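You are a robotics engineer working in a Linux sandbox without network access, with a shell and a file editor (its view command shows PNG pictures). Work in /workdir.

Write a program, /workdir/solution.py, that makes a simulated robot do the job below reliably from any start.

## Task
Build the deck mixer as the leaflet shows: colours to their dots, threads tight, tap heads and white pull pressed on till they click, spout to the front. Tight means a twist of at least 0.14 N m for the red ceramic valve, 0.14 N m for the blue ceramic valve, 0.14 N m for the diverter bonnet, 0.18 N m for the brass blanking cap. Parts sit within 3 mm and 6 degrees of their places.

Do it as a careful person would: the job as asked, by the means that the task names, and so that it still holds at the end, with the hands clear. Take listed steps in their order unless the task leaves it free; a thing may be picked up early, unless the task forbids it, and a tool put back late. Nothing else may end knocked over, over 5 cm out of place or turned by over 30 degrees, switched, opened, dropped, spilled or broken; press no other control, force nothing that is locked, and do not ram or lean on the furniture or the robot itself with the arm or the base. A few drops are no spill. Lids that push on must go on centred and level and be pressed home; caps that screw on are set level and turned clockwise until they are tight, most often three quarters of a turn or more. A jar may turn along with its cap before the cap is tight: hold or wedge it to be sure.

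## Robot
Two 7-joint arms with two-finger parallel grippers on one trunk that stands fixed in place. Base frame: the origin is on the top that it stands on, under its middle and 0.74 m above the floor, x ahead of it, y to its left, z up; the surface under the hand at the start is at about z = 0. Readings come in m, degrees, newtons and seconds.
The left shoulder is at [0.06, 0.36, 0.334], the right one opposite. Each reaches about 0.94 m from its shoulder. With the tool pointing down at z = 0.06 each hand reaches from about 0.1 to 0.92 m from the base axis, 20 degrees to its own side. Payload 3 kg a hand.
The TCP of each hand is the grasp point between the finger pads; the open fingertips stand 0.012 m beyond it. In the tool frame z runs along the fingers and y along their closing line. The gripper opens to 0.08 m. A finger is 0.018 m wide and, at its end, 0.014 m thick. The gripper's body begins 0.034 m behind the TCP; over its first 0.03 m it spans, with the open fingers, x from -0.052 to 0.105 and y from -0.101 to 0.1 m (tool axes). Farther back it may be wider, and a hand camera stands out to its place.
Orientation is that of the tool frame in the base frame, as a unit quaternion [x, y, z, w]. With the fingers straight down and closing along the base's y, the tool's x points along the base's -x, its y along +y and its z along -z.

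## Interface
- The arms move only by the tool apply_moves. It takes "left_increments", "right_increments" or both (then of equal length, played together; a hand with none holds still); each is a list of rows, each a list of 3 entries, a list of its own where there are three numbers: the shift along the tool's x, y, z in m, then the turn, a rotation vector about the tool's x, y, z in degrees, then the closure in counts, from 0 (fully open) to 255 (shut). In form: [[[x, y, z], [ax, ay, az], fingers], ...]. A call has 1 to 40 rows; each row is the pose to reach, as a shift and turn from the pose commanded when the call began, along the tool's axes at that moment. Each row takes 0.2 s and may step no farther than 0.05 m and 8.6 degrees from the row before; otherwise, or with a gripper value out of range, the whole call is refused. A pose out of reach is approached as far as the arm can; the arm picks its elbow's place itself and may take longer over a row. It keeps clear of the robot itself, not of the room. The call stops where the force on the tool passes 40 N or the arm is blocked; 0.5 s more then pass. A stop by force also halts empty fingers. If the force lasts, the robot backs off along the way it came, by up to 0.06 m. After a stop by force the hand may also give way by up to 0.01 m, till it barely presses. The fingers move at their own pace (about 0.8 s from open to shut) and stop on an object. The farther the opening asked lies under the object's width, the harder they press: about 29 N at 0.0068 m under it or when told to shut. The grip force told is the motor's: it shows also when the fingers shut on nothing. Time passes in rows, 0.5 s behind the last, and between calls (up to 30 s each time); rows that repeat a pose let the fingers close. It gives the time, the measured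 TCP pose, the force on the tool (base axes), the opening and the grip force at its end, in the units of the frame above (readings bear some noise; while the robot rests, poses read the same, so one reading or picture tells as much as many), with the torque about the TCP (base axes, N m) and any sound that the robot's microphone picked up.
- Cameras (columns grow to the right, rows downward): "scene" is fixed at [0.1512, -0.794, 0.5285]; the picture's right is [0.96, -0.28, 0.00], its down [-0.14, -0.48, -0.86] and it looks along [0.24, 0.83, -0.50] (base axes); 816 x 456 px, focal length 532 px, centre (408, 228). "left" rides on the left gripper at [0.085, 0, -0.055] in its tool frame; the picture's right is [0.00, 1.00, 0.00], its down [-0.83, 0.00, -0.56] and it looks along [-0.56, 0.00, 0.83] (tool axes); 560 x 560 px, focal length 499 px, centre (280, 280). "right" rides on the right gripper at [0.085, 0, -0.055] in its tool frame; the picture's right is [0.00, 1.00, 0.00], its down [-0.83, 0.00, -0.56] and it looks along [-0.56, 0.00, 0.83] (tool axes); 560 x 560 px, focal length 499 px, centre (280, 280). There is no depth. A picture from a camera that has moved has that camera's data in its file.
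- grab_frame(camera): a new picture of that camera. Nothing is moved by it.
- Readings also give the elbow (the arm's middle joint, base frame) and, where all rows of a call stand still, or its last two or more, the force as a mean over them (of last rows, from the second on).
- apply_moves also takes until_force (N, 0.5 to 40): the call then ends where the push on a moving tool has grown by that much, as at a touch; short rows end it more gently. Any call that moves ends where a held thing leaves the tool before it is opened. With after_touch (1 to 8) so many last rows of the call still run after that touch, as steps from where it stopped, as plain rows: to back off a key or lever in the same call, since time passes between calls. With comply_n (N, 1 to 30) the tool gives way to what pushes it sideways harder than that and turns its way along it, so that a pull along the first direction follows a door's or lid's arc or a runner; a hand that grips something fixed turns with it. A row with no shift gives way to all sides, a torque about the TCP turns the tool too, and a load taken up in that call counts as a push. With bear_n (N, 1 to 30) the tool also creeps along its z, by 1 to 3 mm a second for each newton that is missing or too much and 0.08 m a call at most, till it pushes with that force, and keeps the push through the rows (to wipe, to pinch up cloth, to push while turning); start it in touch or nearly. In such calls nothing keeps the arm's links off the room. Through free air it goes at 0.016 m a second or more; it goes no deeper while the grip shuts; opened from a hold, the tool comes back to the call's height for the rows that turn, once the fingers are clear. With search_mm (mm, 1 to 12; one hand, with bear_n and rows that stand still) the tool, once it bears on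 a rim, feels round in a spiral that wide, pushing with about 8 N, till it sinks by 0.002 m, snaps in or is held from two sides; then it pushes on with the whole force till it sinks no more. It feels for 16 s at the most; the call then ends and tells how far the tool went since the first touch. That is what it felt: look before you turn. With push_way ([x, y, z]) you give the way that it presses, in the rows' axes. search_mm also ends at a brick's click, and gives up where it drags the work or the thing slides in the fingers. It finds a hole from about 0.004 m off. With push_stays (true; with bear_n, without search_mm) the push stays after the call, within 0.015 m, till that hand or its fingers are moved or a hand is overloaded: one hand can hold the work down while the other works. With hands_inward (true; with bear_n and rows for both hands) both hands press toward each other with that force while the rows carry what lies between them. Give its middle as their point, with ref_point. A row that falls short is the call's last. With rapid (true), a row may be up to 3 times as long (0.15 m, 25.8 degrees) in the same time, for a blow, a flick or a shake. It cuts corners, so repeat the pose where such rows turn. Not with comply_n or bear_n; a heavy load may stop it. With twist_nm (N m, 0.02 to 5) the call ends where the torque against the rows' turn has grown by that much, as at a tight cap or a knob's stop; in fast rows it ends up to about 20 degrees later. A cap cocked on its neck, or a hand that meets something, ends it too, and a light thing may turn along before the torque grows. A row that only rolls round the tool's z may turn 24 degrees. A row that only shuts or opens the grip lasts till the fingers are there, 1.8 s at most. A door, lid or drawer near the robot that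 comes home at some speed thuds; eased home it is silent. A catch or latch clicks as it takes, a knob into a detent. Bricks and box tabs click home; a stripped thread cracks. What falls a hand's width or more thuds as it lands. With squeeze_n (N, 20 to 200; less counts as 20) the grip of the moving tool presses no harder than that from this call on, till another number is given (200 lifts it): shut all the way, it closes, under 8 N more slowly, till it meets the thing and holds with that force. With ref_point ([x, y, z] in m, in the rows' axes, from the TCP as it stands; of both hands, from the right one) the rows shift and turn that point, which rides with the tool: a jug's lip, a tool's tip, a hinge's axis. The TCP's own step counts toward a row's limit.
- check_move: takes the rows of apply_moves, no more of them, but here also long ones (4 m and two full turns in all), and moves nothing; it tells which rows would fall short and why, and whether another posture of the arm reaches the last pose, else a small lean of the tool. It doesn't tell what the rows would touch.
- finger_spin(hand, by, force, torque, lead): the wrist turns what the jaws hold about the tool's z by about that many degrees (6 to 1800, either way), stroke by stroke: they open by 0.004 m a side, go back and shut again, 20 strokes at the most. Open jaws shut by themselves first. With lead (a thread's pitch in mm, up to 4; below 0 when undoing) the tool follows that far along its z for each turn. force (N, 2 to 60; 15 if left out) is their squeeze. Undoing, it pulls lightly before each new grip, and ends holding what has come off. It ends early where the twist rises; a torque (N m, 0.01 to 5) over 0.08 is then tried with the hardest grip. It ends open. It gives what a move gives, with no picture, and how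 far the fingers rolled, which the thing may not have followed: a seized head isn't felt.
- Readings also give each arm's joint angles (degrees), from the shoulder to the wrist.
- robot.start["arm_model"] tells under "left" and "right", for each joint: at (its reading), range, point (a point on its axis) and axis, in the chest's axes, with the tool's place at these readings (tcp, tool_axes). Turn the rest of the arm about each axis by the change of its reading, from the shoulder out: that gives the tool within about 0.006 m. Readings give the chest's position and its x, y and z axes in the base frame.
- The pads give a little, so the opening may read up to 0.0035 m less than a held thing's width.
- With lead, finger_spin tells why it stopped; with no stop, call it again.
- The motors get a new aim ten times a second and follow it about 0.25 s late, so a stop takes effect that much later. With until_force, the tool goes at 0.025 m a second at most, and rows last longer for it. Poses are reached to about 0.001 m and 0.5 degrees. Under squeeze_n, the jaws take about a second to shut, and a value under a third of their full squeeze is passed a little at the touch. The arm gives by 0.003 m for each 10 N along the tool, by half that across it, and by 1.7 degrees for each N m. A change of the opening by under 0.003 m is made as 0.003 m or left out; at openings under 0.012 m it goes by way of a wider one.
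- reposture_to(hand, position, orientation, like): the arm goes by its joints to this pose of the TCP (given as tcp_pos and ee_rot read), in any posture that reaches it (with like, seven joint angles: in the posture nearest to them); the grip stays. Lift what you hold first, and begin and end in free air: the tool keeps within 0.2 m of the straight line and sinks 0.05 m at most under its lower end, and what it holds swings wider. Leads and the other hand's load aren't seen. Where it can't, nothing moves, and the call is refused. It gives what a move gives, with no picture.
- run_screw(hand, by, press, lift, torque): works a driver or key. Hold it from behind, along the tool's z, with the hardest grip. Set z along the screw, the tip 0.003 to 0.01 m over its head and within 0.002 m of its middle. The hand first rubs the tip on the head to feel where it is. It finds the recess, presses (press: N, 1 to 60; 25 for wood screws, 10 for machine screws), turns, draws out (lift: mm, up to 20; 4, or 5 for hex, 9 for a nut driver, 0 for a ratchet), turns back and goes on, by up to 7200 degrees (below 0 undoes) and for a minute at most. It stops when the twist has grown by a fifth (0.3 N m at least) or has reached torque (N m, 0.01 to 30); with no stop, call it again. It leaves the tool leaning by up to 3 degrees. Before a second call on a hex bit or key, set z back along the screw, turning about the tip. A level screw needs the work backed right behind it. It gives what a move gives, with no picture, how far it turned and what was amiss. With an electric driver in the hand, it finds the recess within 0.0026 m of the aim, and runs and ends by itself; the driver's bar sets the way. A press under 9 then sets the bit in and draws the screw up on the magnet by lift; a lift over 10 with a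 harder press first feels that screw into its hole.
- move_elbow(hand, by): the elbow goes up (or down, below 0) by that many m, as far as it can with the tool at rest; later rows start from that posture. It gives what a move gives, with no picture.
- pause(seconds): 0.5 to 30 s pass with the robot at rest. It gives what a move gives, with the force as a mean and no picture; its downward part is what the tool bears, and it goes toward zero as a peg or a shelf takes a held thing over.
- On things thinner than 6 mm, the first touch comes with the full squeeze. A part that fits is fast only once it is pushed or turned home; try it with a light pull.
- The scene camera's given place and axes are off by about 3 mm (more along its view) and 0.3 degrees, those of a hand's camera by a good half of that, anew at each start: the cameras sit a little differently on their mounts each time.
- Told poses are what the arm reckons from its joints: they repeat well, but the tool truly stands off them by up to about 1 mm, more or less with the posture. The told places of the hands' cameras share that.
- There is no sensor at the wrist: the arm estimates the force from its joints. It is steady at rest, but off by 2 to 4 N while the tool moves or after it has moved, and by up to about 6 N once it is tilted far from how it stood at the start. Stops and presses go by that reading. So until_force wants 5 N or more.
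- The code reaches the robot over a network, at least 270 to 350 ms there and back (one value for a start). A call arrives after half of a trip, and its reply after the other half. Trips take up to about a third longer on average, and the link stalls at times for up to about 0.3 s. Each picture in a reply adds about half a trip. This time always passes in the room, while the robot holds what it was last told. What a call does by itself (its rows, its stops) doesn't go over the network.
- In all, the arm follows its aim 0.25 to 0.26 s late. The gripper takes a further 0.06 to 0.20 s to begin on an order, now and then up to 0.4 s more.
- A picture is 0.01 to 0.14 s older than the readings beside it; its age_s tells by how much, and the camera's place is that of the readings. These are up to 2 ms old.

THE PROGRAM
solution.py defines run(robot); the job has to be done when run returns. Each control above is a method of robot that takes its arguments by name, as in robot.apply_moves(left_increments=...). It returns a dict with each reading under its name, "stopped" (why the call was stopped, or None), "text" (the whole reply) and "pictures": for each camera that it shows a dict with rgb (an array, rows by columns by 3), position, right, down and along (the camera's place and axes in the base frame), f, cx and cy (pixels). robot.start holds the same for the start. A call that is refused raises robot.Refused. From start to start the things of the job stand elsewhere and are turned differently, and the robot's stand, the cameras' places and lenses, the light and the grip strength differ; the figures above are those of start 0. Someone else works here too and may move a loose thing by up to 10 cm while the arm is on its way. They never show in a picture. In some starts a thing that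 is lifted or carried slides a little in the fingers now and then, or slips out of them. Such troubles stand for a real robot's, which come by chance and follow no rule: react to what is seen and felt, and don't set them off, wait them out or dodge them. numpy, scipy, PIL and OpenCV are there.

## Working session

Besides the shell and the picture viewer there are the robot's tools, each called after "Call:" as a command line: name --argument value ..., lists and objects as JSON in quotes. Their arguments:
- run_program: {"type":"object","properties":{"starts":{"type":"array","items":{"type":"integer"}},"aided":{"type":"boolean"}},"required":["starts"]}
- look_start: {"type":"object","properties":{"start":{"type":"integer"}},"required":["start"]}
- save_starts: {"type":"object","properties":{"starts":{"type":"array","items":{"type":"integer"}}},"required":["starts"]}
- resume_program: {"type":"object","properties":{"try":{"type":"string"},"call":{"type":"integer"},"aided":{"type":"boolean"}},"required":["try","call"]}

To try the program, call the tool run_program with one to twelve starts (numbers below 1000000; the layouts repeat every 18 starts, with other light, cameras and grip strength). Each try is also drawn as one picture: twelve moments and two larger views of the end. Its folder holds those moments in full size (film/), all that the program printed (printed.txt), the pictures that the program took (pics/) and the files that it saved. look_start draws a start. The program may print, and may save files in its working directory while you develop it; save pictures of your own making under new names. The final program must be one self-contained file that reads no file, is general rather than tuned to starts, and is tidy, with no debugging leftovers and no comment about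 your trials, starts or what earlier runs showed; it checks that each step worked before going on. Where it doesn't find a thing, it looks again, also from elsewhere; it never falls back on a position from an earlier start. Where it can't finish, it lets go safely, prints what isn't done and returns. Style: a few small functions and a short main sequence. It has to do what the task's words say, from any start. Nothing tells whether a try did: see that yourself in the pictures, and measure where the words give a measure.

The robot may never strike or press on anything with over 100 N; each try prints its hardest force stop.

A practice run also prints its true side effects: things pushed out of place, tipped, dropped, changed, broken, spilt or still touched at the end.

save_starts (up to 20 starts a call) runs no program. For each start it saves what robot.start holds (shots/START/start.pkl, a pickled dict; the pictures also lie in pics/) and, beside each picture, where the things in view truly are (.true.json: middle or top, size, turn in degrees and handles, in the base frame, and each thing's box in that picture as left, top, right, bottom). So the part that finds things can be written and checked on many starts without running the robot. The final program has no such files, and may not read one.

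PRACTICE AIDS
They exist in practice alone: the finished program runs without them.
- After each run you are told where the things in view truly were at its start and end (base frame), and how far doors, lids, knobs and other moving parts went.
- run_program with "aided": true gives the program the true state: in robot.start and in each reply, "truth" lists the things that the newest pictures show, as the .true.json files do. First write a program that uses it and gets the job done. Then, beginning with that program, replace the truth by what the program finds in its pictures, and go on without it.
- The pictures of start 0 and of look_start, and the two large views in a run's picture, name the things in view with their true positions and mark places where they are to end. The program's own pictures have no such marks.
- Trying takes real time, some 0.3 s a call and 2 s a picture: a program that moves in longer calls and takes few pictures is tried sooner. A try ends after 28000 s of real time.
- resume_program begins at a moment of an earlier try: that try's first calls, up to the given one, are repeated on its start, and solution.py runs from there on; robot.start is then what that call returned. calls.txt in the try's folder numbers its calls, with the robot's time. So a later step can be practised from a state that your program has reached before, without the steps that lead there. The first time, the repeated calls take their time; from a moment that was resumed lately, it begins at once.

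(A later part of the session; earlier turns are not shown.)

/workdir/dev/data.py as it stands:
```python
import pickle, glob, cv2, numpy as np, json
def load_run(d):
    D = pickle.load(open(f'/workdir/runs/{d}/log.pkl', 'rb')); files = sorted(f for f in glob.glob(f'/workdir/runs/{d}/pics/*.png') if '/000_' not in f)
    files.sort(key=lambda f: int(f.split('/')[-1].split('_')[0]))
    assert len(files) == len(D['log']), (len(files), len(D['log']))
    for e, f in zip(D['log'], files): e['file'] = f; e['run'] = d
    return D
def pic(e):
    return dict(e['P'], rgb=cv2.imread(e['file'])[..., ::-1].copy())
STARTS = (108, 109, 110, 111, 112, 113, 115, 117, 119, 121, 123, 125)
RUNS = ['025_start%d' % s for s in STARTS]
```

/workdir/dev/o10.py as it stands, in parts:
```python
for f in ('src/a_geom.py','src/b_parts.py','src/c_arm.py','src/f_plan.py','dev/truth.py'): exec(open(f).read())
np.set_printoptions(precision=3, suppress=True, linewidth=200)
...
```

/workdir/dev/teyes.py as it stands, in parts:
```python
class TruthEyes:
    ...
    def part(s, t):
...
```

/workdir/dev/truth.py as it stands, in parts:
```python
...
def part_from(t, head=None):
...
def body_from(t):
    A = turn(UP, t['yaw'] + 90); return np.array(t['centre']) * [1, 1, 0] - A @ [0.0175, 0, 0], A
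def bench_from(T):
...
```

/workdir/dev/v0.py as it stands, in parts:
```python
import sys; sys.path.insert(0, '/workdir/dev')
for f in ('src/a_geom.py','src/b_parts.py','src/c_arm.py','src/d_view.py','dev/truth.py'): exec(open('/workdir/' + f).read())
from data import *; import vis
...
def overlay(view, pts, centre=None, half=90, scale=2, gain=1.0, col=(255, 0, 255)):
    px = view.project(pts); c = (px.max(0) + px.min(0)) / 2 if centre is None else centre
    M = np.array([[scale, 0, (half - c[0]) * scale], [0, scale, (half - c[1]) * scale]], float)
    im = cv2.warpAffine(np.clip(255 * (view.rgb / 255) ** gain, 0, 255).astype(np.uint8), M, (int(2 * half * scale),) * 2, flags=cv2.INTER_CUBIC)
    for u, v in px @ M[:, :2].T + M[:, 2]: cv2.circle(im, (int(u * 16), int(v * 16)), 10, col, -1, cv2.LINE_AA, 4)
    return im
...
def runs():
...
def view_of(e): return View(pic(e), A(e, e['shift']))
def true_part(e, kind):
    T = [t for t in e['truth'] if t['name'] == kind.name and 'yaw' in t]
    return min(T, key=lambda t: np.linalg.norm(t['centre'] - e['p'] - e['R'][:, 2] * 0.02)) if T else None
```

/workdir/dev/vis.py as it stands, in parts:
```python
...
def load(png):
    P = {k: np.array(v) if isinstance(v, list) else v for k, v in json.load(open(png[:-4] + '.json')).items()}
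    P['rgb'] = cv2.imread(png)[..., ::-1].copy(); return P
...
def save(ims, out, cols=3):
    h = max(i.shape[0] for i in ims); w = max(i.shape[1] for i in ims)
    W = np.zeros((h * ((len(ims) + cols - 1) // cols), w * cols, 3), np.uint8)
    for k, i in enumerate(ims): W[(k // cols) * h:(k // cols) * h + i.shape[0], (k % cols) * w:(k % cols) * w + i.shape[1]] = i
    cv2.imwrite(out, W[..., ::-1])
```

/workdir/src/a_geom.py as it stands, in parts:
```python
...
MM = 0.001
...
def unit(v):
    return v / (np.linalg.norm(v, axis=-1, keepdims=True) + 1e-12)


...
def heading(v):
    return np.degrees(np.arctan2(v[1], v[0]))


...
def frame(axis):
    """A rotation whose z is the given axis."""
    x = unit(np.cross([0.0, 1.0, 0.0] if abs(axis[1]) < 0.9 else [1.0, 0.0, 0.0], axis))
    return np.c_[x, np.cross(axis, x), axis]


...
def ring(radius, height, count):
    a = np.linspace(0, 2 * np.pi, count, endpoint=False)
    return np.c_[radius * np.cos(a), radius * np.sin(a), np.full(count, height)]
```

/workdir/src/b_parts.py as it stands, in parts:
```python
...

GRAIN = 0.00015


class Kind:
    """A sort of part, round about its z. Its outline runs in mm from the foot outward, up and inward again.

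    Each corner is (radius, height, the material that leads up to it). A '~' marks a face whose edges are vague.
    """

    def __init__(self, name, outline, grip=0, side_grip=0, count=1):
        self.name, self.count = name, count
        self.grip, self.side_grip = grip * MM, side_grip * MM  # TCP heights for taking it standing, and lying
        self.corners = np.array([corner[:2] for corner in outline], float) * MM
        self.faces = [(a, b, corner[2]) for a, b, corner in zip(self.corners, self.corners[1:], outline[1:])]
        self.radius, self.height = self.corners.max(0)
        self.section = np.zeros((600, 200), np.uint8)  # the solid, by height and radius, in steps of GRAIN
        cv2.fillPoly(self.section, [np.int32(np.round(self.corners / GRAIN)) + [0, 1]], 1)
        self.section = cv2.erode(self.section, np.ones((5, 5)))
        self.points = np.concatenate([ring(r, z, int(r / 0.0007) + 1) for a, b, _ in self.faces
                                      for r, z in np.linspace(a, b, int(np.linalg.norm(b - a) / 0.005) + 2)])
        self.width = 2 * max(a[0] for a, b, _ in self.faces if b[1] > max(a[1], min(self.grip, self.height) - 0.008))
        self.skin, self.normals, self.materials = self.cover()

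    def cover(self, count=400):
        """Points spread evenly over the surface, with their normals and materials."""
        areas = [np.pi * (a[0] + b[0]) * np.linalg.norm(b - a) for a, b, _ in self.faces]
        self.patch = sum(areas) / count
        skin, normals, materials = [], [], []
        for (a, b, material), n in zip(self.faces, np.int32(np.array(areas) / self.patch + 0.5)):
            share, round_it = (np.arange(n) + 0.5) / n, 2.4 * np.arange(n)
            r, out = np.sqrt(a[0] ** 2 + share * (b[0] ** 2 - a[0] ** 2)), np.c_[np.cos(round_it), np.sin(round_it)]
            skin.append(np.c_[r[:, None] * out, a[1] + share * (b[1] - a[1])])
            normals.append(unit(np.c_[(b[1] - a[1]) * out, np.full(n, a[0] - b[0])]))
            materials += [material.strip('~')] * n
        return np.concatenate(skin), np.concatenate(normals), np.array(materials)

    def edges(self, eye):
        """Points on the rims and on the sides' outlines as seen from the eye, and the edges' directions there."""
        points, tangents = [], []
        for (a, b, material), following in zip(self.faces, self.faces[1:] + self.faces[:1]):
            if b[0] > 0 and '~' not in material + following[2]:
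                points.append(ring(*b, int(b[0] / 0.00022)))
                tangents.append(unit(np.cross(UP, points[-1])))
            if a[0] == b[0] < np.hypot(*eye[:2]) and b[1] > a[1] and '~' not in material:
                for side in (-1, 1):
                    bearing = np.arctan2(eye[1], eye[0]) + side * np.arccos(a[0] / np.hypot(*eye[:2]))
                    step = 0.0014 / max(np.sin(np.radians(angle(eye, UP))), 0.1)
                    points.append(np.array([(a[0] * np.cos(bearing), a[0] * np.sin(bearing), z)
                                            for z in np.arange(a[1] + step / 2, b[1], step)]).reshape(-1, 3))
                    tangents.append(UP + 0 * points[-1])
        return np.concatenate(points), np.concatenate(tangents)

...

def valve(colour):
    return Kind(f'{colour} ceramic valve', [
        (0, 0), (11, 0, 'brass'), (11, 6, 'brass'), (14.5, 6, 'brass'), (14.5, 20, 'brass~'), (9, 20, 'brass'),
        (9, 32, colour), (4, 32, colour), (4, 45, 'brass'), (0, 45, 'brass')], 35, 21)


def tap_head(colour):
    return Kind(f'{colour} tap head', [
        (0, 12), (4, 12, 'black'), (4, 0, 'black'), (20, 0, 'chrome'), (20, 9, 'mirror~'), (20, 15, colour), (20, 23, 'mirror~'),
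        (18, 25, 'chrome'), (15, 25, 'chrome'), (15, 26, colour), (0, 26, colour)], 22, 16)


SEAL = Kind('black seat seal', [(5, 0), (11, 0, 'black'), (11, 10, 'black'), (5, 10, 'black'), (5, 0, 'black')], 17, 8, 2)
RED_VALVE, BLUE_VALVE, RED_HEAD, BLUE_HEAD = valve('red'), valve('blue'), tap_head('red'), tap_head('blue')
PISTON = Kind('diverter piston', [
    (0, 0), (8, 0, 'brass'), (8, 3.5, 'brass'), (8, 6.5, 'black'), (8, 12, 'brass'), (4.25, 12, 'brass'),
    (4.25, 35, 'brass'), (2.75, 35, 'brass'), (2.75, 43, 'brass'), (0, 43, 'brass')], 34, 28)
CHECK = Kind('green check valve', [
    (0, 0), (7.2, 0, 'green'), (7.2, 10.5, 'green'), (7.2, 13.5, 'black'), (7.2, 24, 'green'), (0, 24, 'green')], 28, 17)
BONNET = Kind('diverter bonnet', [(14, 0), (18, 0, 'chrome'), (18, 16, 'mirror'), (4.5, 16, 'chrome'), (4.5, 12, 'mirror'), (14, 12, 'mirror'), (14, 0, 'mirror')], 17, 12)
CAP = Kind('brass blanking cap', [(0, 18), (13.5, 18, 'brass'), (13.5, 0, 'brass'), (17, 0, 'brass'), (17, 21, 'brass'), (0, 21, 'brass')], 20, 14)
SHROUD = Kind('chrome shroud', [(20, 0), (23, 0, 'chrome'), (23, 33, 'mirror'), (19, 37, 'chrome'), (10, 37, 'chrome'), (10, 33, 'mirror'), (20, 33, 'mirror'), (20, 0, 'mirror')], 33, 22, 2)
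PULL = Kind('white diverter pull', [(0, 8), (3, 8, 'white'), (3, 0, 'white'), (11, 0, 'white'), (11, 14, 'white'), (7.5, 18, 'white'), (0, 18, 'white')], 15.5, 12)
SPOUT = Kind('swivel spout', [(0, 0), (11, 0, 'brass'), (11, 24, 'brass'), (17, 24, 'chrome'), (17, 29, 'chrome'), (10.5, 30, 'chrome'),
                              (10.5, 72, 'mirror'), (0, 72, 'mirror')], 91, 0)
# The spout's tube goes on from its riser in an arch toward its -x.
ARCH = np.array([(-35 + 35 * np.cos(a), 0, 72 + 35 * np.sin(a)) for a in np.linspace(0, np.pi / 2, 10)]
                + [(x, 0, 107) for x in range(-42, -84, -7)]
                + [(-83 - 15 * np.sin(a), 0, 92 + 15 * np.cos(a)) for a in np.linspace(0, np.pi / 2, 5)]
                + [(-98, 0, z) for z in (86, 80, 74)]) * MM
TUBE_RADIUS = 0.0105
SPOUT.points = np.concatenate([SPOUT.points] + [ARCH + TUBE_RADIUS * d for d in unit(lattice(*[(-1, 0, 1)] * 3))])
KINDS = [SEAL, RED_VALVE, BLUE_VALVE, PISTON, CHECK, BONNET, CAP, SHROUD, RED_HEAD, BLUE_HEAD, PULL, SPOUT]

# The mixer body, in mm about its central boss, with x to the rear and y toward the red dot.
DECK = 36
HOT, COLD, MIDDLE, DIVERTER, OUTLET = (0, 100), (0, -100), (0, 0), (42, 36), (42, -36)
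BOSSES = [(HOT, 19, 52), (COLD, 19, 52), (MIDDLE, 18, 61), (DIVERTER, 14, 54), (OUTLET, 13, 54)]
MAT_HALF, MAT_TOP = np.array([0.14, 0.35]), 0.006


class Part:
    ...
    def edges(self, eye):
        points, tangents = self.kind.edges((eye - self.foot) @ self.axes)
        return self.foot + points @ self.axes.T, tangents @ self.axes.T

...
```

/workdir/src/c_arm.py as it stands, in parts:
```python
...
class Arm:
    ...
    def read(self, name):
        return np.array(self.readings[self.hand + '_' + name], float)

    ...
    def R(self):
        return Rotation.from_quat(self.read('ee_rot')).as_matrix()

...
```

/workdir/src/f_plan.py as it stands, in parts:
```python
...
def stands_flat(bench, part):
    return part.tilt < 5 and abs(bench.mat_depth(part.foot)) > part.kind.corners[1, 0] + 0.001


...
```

View /tmp/a.png

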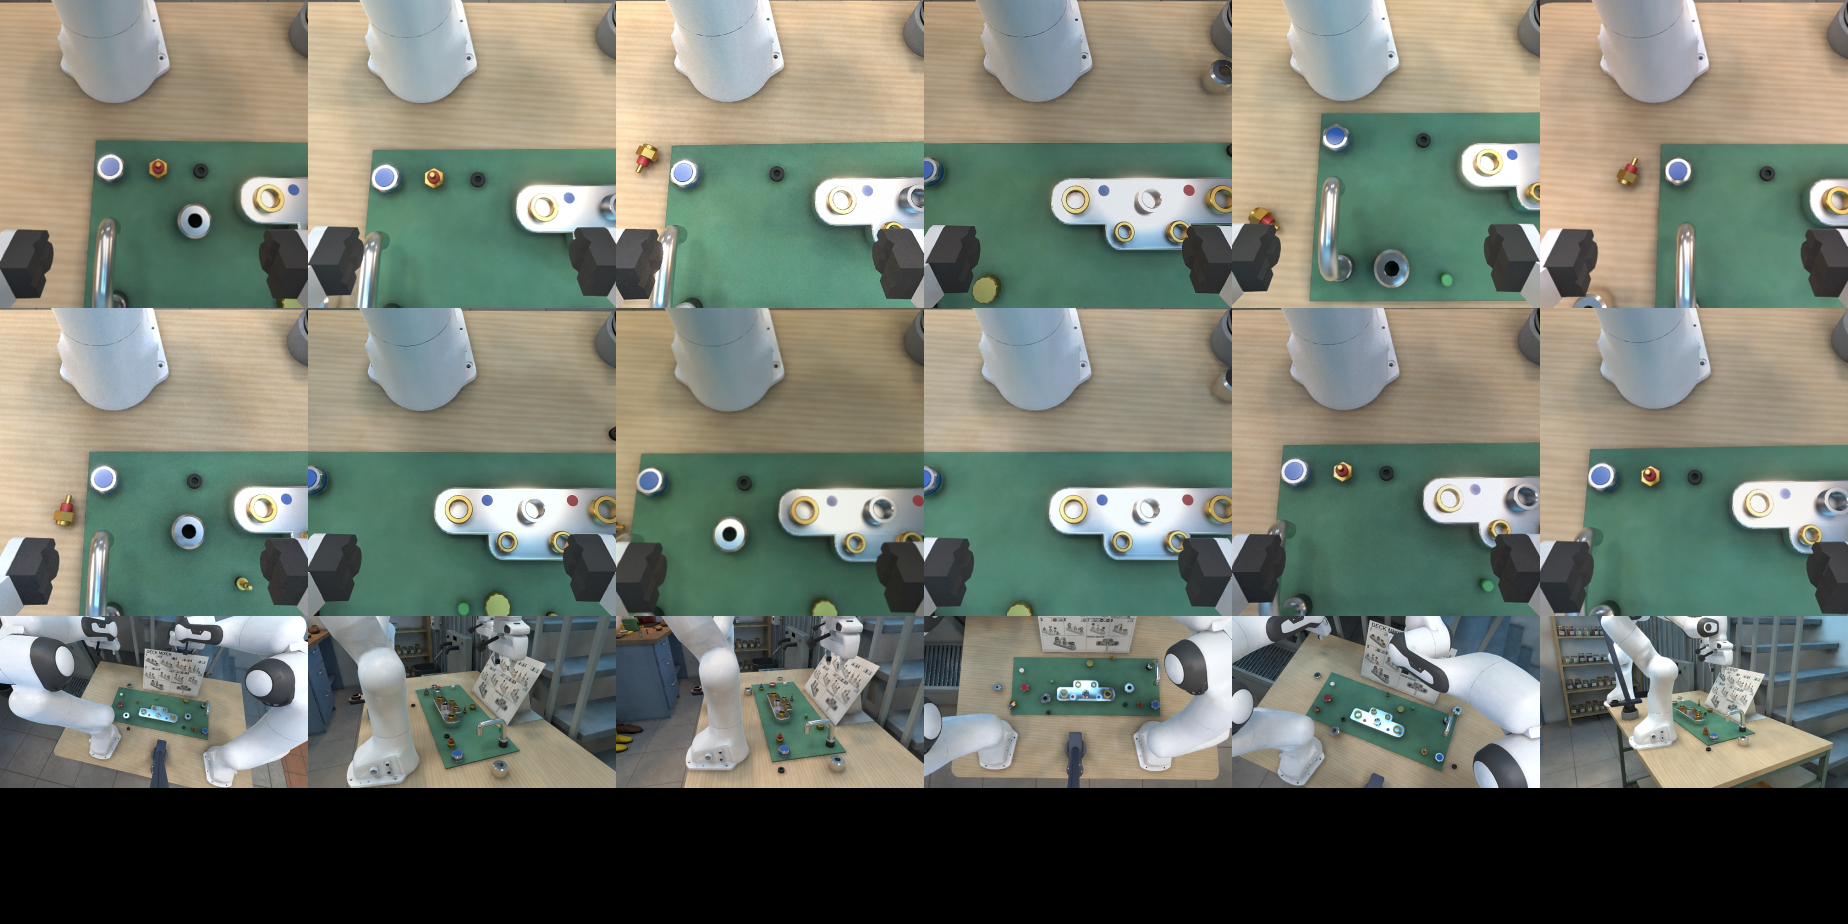

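```bash
cd /workdir; cat > /tmp/q.py <<'E'
exec(open('/workdir/dev/v0.py').read())
for s in range(18):
    T=pickle.load(open(f'dev/t{s}.pkl','rb'))
    if isinstance(T,dict): T=list(T.values())
    b=bench_from(T); print(s, b.body[0][:2]/MM, '%.0f'%heading(b.body[1][:,0]), 'leaflet', ((b.leaflet[0]-b.body[0])@b.body[1])[:2]/MM, '%.0f'%heading(b.leaflet[1][:,0]), 'holder', ((b.holder-b.body[0])@b.body[1])/MM, [t['yaw'] for t in T if 'spout' in t['name']][:1])
Ds=runs()
for D in Ds[:4]:
  for h in ('left','right'):
    out=[]
    for e in [e for e in D['log'] if e['hand']==h][:22]:
        v=view_of(e); t=v.tone[::4,::4].reshape(-1,3); m=(t[:,1]-t[:,0]>0.15)&(t[:,1]>t[:,2]); w=(t[:,0]-t[:,2]>0.12)&(t[:,0]>t[:,1])
        out.append('%d/%d'%(100*np.median(t[m,1])-400 if m.mean()>.1 else 0,100*np.median(t[w,1])-400 if w.mean()>.1 else 0))
    print(h,' '.join(out))
E
python3 /tmp/q.py
```

```text
0 [295.5  -36.69] -1 leaflet [211.95 -52.61] 0 holder [ 143.14 -304.71    6.  ] [-91.0]
1 [305.5 -82. ] 0 leaflet [208. -13.] 0 holder [ 143.81 -304.      6.  ] [-90.0]
2 [296.5  -93.31] 1 leaflet [224.85 -10.62] 0 holder [ 141.49 -305.35    6.  ] [-89.0]
3 [ 299.5 -195. ] 0 leaflet [214.  -7.] 0 holder [ 140.81 -305.      6.  ] [-90.0]
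4 [248.5 -45. ] 0 leaflet [214.01  -6.68] 1 holder [ 141.81 -305.      6.  ] [-90.0]
5 [298.5   5. ] 0 leaflet [210.01  -3.32] -1 holder [ 141.81 -305.      6.  ] [-90.0]
6 [248.5  55. ] 0 leaflet [212.01 -47.68] 1 holder [ 141.81 -305.      6.  ] [-90.0]
7 [298.5 -45. ] 0 leaflet [222. -22.] 0 holder [ 141.81 -305.      6.  ] [-90.0]
8 [299.5 -95. ] 0 leaflet [226.  23.] 0 holder [ 140.81 -305.      6.  ] [-90.0]
9 [ 299.5 -195. ] 0 leaflet [210.06 -25.63] -2 holder [ 140.81 -305.      6.  ] [-90.0]
10 [298.5 -95. ] 0 leaflet [221.01  28.32] 1 holder [ 141.81 -305.      6.  ] [-90.0]
11 [ 298.5 -145. ] 0 leaflet [222.  45.] 0 holder [ 141.81 -305.      6.  ] [-90.0]
12 [248.5 -45. ] 0 leaflet [215.   0.] 0 holder [ 141.81 -305.      6.  ] [-90.0]
13 [ 299.5 -195. ] 0 leaflet [216.01  82.32] 1 holder [ 140.81 -305.      6.  ] [-90.0]
14 [298.5 105. ] 0 leaflet [219.06 -14.63] -2 holder [ 141.81 -305.      6.  ] [-90.0]
15 [ 286.5 -104. ] 0 leaflet [228. -16.] 0 holder [ 142.81 -304.      6.  ] [-90.0]
16 [ 298.5 -195. ] 0 leaflet [218.13   2.05] -3 holder [ 141.81 -305.      6.  ] [-90.0]
17 [ 289.5  -106.31] 1 leaflet [227.15  56.3 ] 3 holder [ 142.51 -304.37    6.  ] [-89.0]
left 114/134 108/128 106/118 98/126 99/128 0/135 97/124 97/115 76/104 81/108 88/0 80/0 87/0 81/107 81/106 89/65 86/56 87/0 96/101 87/50 74/44 75/51
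right 94/0 96/126 99/127 0/123 89/120 85/117 94/113 101/117 83/108 84/109 77/0 68/47 83/0 83/0 85/83 84/67 90/66 90/0 79/0 80/77 95/72 93/67
left 0/134 112/131 100/0 106/125 102/125 0/128 96/117 93/0 80/0 89/0 90/0 84/58 86/0 79/104 82/105 89/0 85/0 90/0 85/113 90/119 85/57 84/51
right 114/0 111/137 113/140 105/137 108/133 118/143 0/120 0/121 96/120 99/124 112/0 103/0 99/0 103/0 101/0 107/0 110/76 108/77 102/71 110/0 112/137 0/132
left 0/141 114/141 104/122 106/123 104/131 0/129 103/126 109/128 93/112 95/0 93/0 85/64 94/0 91/114 100/123 97/0 93/79 100/0 97/130 97/123 102/97 86/58
right 112/131 113/135 118/143 109/139 116/137 110/135 109/139 112/144 105/123 107/130 107/127 113/134 110/140 110/138 96/135 102/138 119/105 114/94 111/99 116/103 105/82 102/88
left 0/132 107/115 110/0 101/122 108/131 0/130 103/125 103/0 88/110 93/116 94/0 79/51 92/0 91/0 90/0 97/0 90/0 96/0 91/0 89/0 98/77 84/51
right 103/113 99/0 109/131 102/125 96/114 96/117 84/110 85/112 91/0 91/0 89/114 89/116 93/90 86/97 84/110 82/87 0/110 0/115 89/113 92/117 97/73 95/68
```

```bash
cd /workdir; python3 - <<'E'
s=open('src/b_parts.py').read()
a=s.index("GRAIN = 0.00015"); b=s.index("    def edges(self, eye):\n        \"\"\"Points on the rims")
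s=s[:a]+'''GRAIN = 0.00015
MATERIALS = ['brass', 'chrome', 'mirror', 'red', 'blue', 'green', 'black', 'white', 'paper']


def painted(points, material):
    """The points, with the number of their material as a fourth column."""
    return np.c_[points, np.full(len(points), MATERIALS.index(material.strip('~')))]


class Kind:
    """A sort of part, round about its z. Its outline runs in mm from the foot outward, up and inward again.

    Each corner is (radius, height, the material that leads up to it). A '~' marks a face whose edges are vague.
    """

    def __init__(self, name, outline, grip=0, side_grip=0, count=1):
        self.name, self.count = name, count
        self.grip, self.side_grip = grip * MM, side_grip * MM  # TCP heights for taking it standing, and lying
        self.corners = np.array([corner[:2] for corner in outline], float) * MM
        self.faces = [(a, b, corner[2]) for a, b, corner in zip(self.corners, self.corners[1:], outline[1:])]
        self.radius, self.height = self.corners.max(0)
        self.base = self.corners[self.corners[:, 1] == 0, 0].max()
        self.width = 2 * max(a[0] for a, b, _ in self.faces if b[1] > max(a[1], min(self.grip, self.height) - 0.008))
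        self.section = np.zeros((600, 200), np.uint8)  # the solid, by height and radius, in steps of GRAIN
        cv2.fillPoly(self.section, [np.int32(np.round(self.corners / GRAIN)) + [0, 1]], 1)
        self.section = cv2.erode(self.section, np.ones((5, 5)))
        self.points = np.concatenate([ring(r, z, int(r / 0.0007) + 1) for a, b, _ in self.faces
                                      for r, z in np.linspace(a, b, int(np.linalg.norm(b - a) / 0.005) + 2)])
        self.skin = self.cover()

    def cover(self, count=2500):
        """Painted points, spread evenly over the surface."""
        areas = np.array([(a[0] + b[0]) * np.linalg.norm(b - a) for a, b, _ in self.faces])
        skin = []
        for (a, b, material), n in zip(self.faces, np.int32(count * areas / areas.sum() + 0.5)):
            share, bearing = (np.arange(n) + 0.5) / n, 2.39996 * np.arange(n)
            r = np.sqrt(a[0] ** 2 + share * (b[0] ** 2 - a[0] ** 2))
            skin.append(painted(np.c_[r * np.cos(bearing), r * np.sin(bearing), a[1] + share * (b[1] - a[1])], material))
        return np.concatenate(skin)

'''+s[b:]
a=s.index("def valve(colour):"); b=s.index("KINDS = [")
s=s[:a]+'''def valve(colour):
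    return Kind(f'{colour} ceramic valve', [
        (0, 0), (11, 0, 'brass'), (11, 6, 'brass'), (14.5, 6, 'brass'), (14.5, 20, 'brass~'), (9, 20, 'brass'),
        (9, 31, colour), (8, 32, colour), (3.9, 32, colour), (3.9, 45, 'brass'), (0, 45, 'brass')], 35, 21)


def tap_head(colour):
    return Kind(f'{colour} tap head', [
        (0, 12), (4, 12, 'black'), (4, 0, 'black'), (20, 0, 'chrome'), (20, 9, 'mirror~'), (20, 15, colour),
        (20, 22, 'mirror~'), (17.5, 24.5, 'chrome'), (13.8, 24.5, 'chrome'), (13.8, 26, colour), (0, 26, colour)], 22, 16)


SEAL = Kind('black seat seal', [(5, 0), (11, 0, 'black'), (11, 10, 'black'), (5, 10, 'black'), (5, 0, 'black')], 17, 8, 2)
RED_VALVE, BLUE_VALVE, RED_HEAD, BLUE_HEAD = valve('red'), valve('blue'), tap_head('red'), tap_head('blue')
PISTON = Kind('diverter piston', [
    (0, 0), (8, 0, 'brass'), (8, 3.5, 'brass'), (8, 6.5, 'black'), (8, 11, 'brass'), (7, 12, 'brass'), (4.1, 12, 'brass'),
    (4.1, 35, 'brass'), (2.75, 35, 'brass'), (2.75, 43, 'brass'), (0, 43, 'brass')], 34, 28)
CHECK = Kind('green check valve', [
    (0, 0), (6, 0, 'green'), (7.3, 1.3, 'green'), (7.3, 10.5, 'green'), (7.3, 13.5, 'black'), (7.3, 22.7, 'green'),
    (6, 24, 'green'), (0, 24, 'green')], 28, 17)
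BONNET = Kind('diverter bonnet', [
    (14, 0), (17.6, 0, 'chrome'), (17.6, 14.6, 'mirror'), (16.2, 16, 'chrome'), (4.7, 16, 'chrome'), (4.7, 12, 'mirror'),
    (14, 12, 'mirror'), (14, 0, 'mirror')], 17, 12)
CAP = Kind('brass blanking cap', [
    (0, 18), (13.5, 18, 'brass'), (13.5, 0, 'brass'), (16.6, 0, 'brass'), (16.6, 19.8, 'brass'), (15.4, 21, 'brass'),
    (0, 21, 'brass')], 20, 14)
SHROUD = Kind('chrome shroud', [
    (20, 0), (23, 0, 'chrome'), (23, 33, 'mirror'), (19, 37, 'chrome'), (9.7, 37, 'chrome'), (9.7, 33, 'mirror'),
    (20, 33, 'black'), (20, 0, 'black')], 33, 22, 2)
PULL = Kind('white diverter pull', [
    (0, 8), (3, 8, 'white'), (3, 0, 'white'), (11, 0, 'white'), (11, 14, 'white'), (7.5, 18, 'white'), (0, 18, 'white')],
    15.5, 12)
SPOUT = Kind('swivel spout', [
    (0, 0), (11, 0, 'brass'), (11, 24, 'brass'), (17, 24, 'chrome'), (17, 29, 'chrome'), (10.5, 30, 'chrome'),
    (10.5, 72, 'mirror'), (0, 72, 'mirror')], 91, 0)
# The spout's tube goes on from its riser in an arch toward its -x.
ARCH = np.array([(-35 + 35 * np.cos(a), 0, 72 + 35 * np.sin(a)) for a in np.linspace(0, np.pi / 2, 10)]
                + [(x, 0, 107) for x in range(-42, -84, -7)]
                + [(-83 - 15 * np.sin(a), 0, 92 + 15 * np.cos(a)) for a in np.linspace(0, np.pi / 2, 5)]
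                + [(-98, 0, z) for z in (86, 80, 74)]) * MM
TUBE_RADIUS = 0.0105
TUBE = np.concatenate([a + ring(TUBE_RADIUS, 0, 24) @ frame(unit(b - a)).T + k * (b - a)
                       for a, b in zip(ARCH, ARCH[1:]) for k in (0, 0.33, 0.67)])
SPOUT.points, SPOUT.skin = np.r_[SPOUT.points, TUBE[::5]], np.r_[SPOUT.skin, painted(TUBE, 'chrome')]
'''+s[b:]
open('src/b_parts.py','w').write(s)
s=open('src/f_plan.py').read()
s=s.replace("part.kind.corners[1, 0] + 0.001","part.kind.base + 0.001")
open('src/f_plan.py','w').write(s)
E
cat > /tmp/q.py <<'E'
exec(open('/workdir/dev/v0.py').read())
Ds=runs(); ims=[]
for k in (0,4,6):
    e=[e for e in Ds[k]['log'] if e['tag']=='hover swivel spout'][0]; v=view_of(e); part=part_from(true_part(e,SPOUT))
    ims.append(overlay(v,part.foot+SPOUT.skin[::9,:3]@part.axes.T,centre=np.array([280,280]),half=280,scale=1))
for k,tag in ((0,'body'),(4,'above black seat seal'),(6,'above diverter piston')):
    e=[e for e in Ds[k]['log'] if e['tag']==tag][0]; v=view_of(e); p,R=body_from([t for t in e['truth'] if 'body' in t['name']][0])
    pts=np.concatenate([ring(r*MM,z*MM,28)+np.r_[site,0]*MM for site,r,z in BOSSES])
    ims.append(overlay(v,p+pts@R.T,centre=np.array([280,280]),half=280,scale=1))
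vis.save(ims,'/tmp/a.png',3)
E
python3 /tmp/q.py
```

```text
(no output)
```

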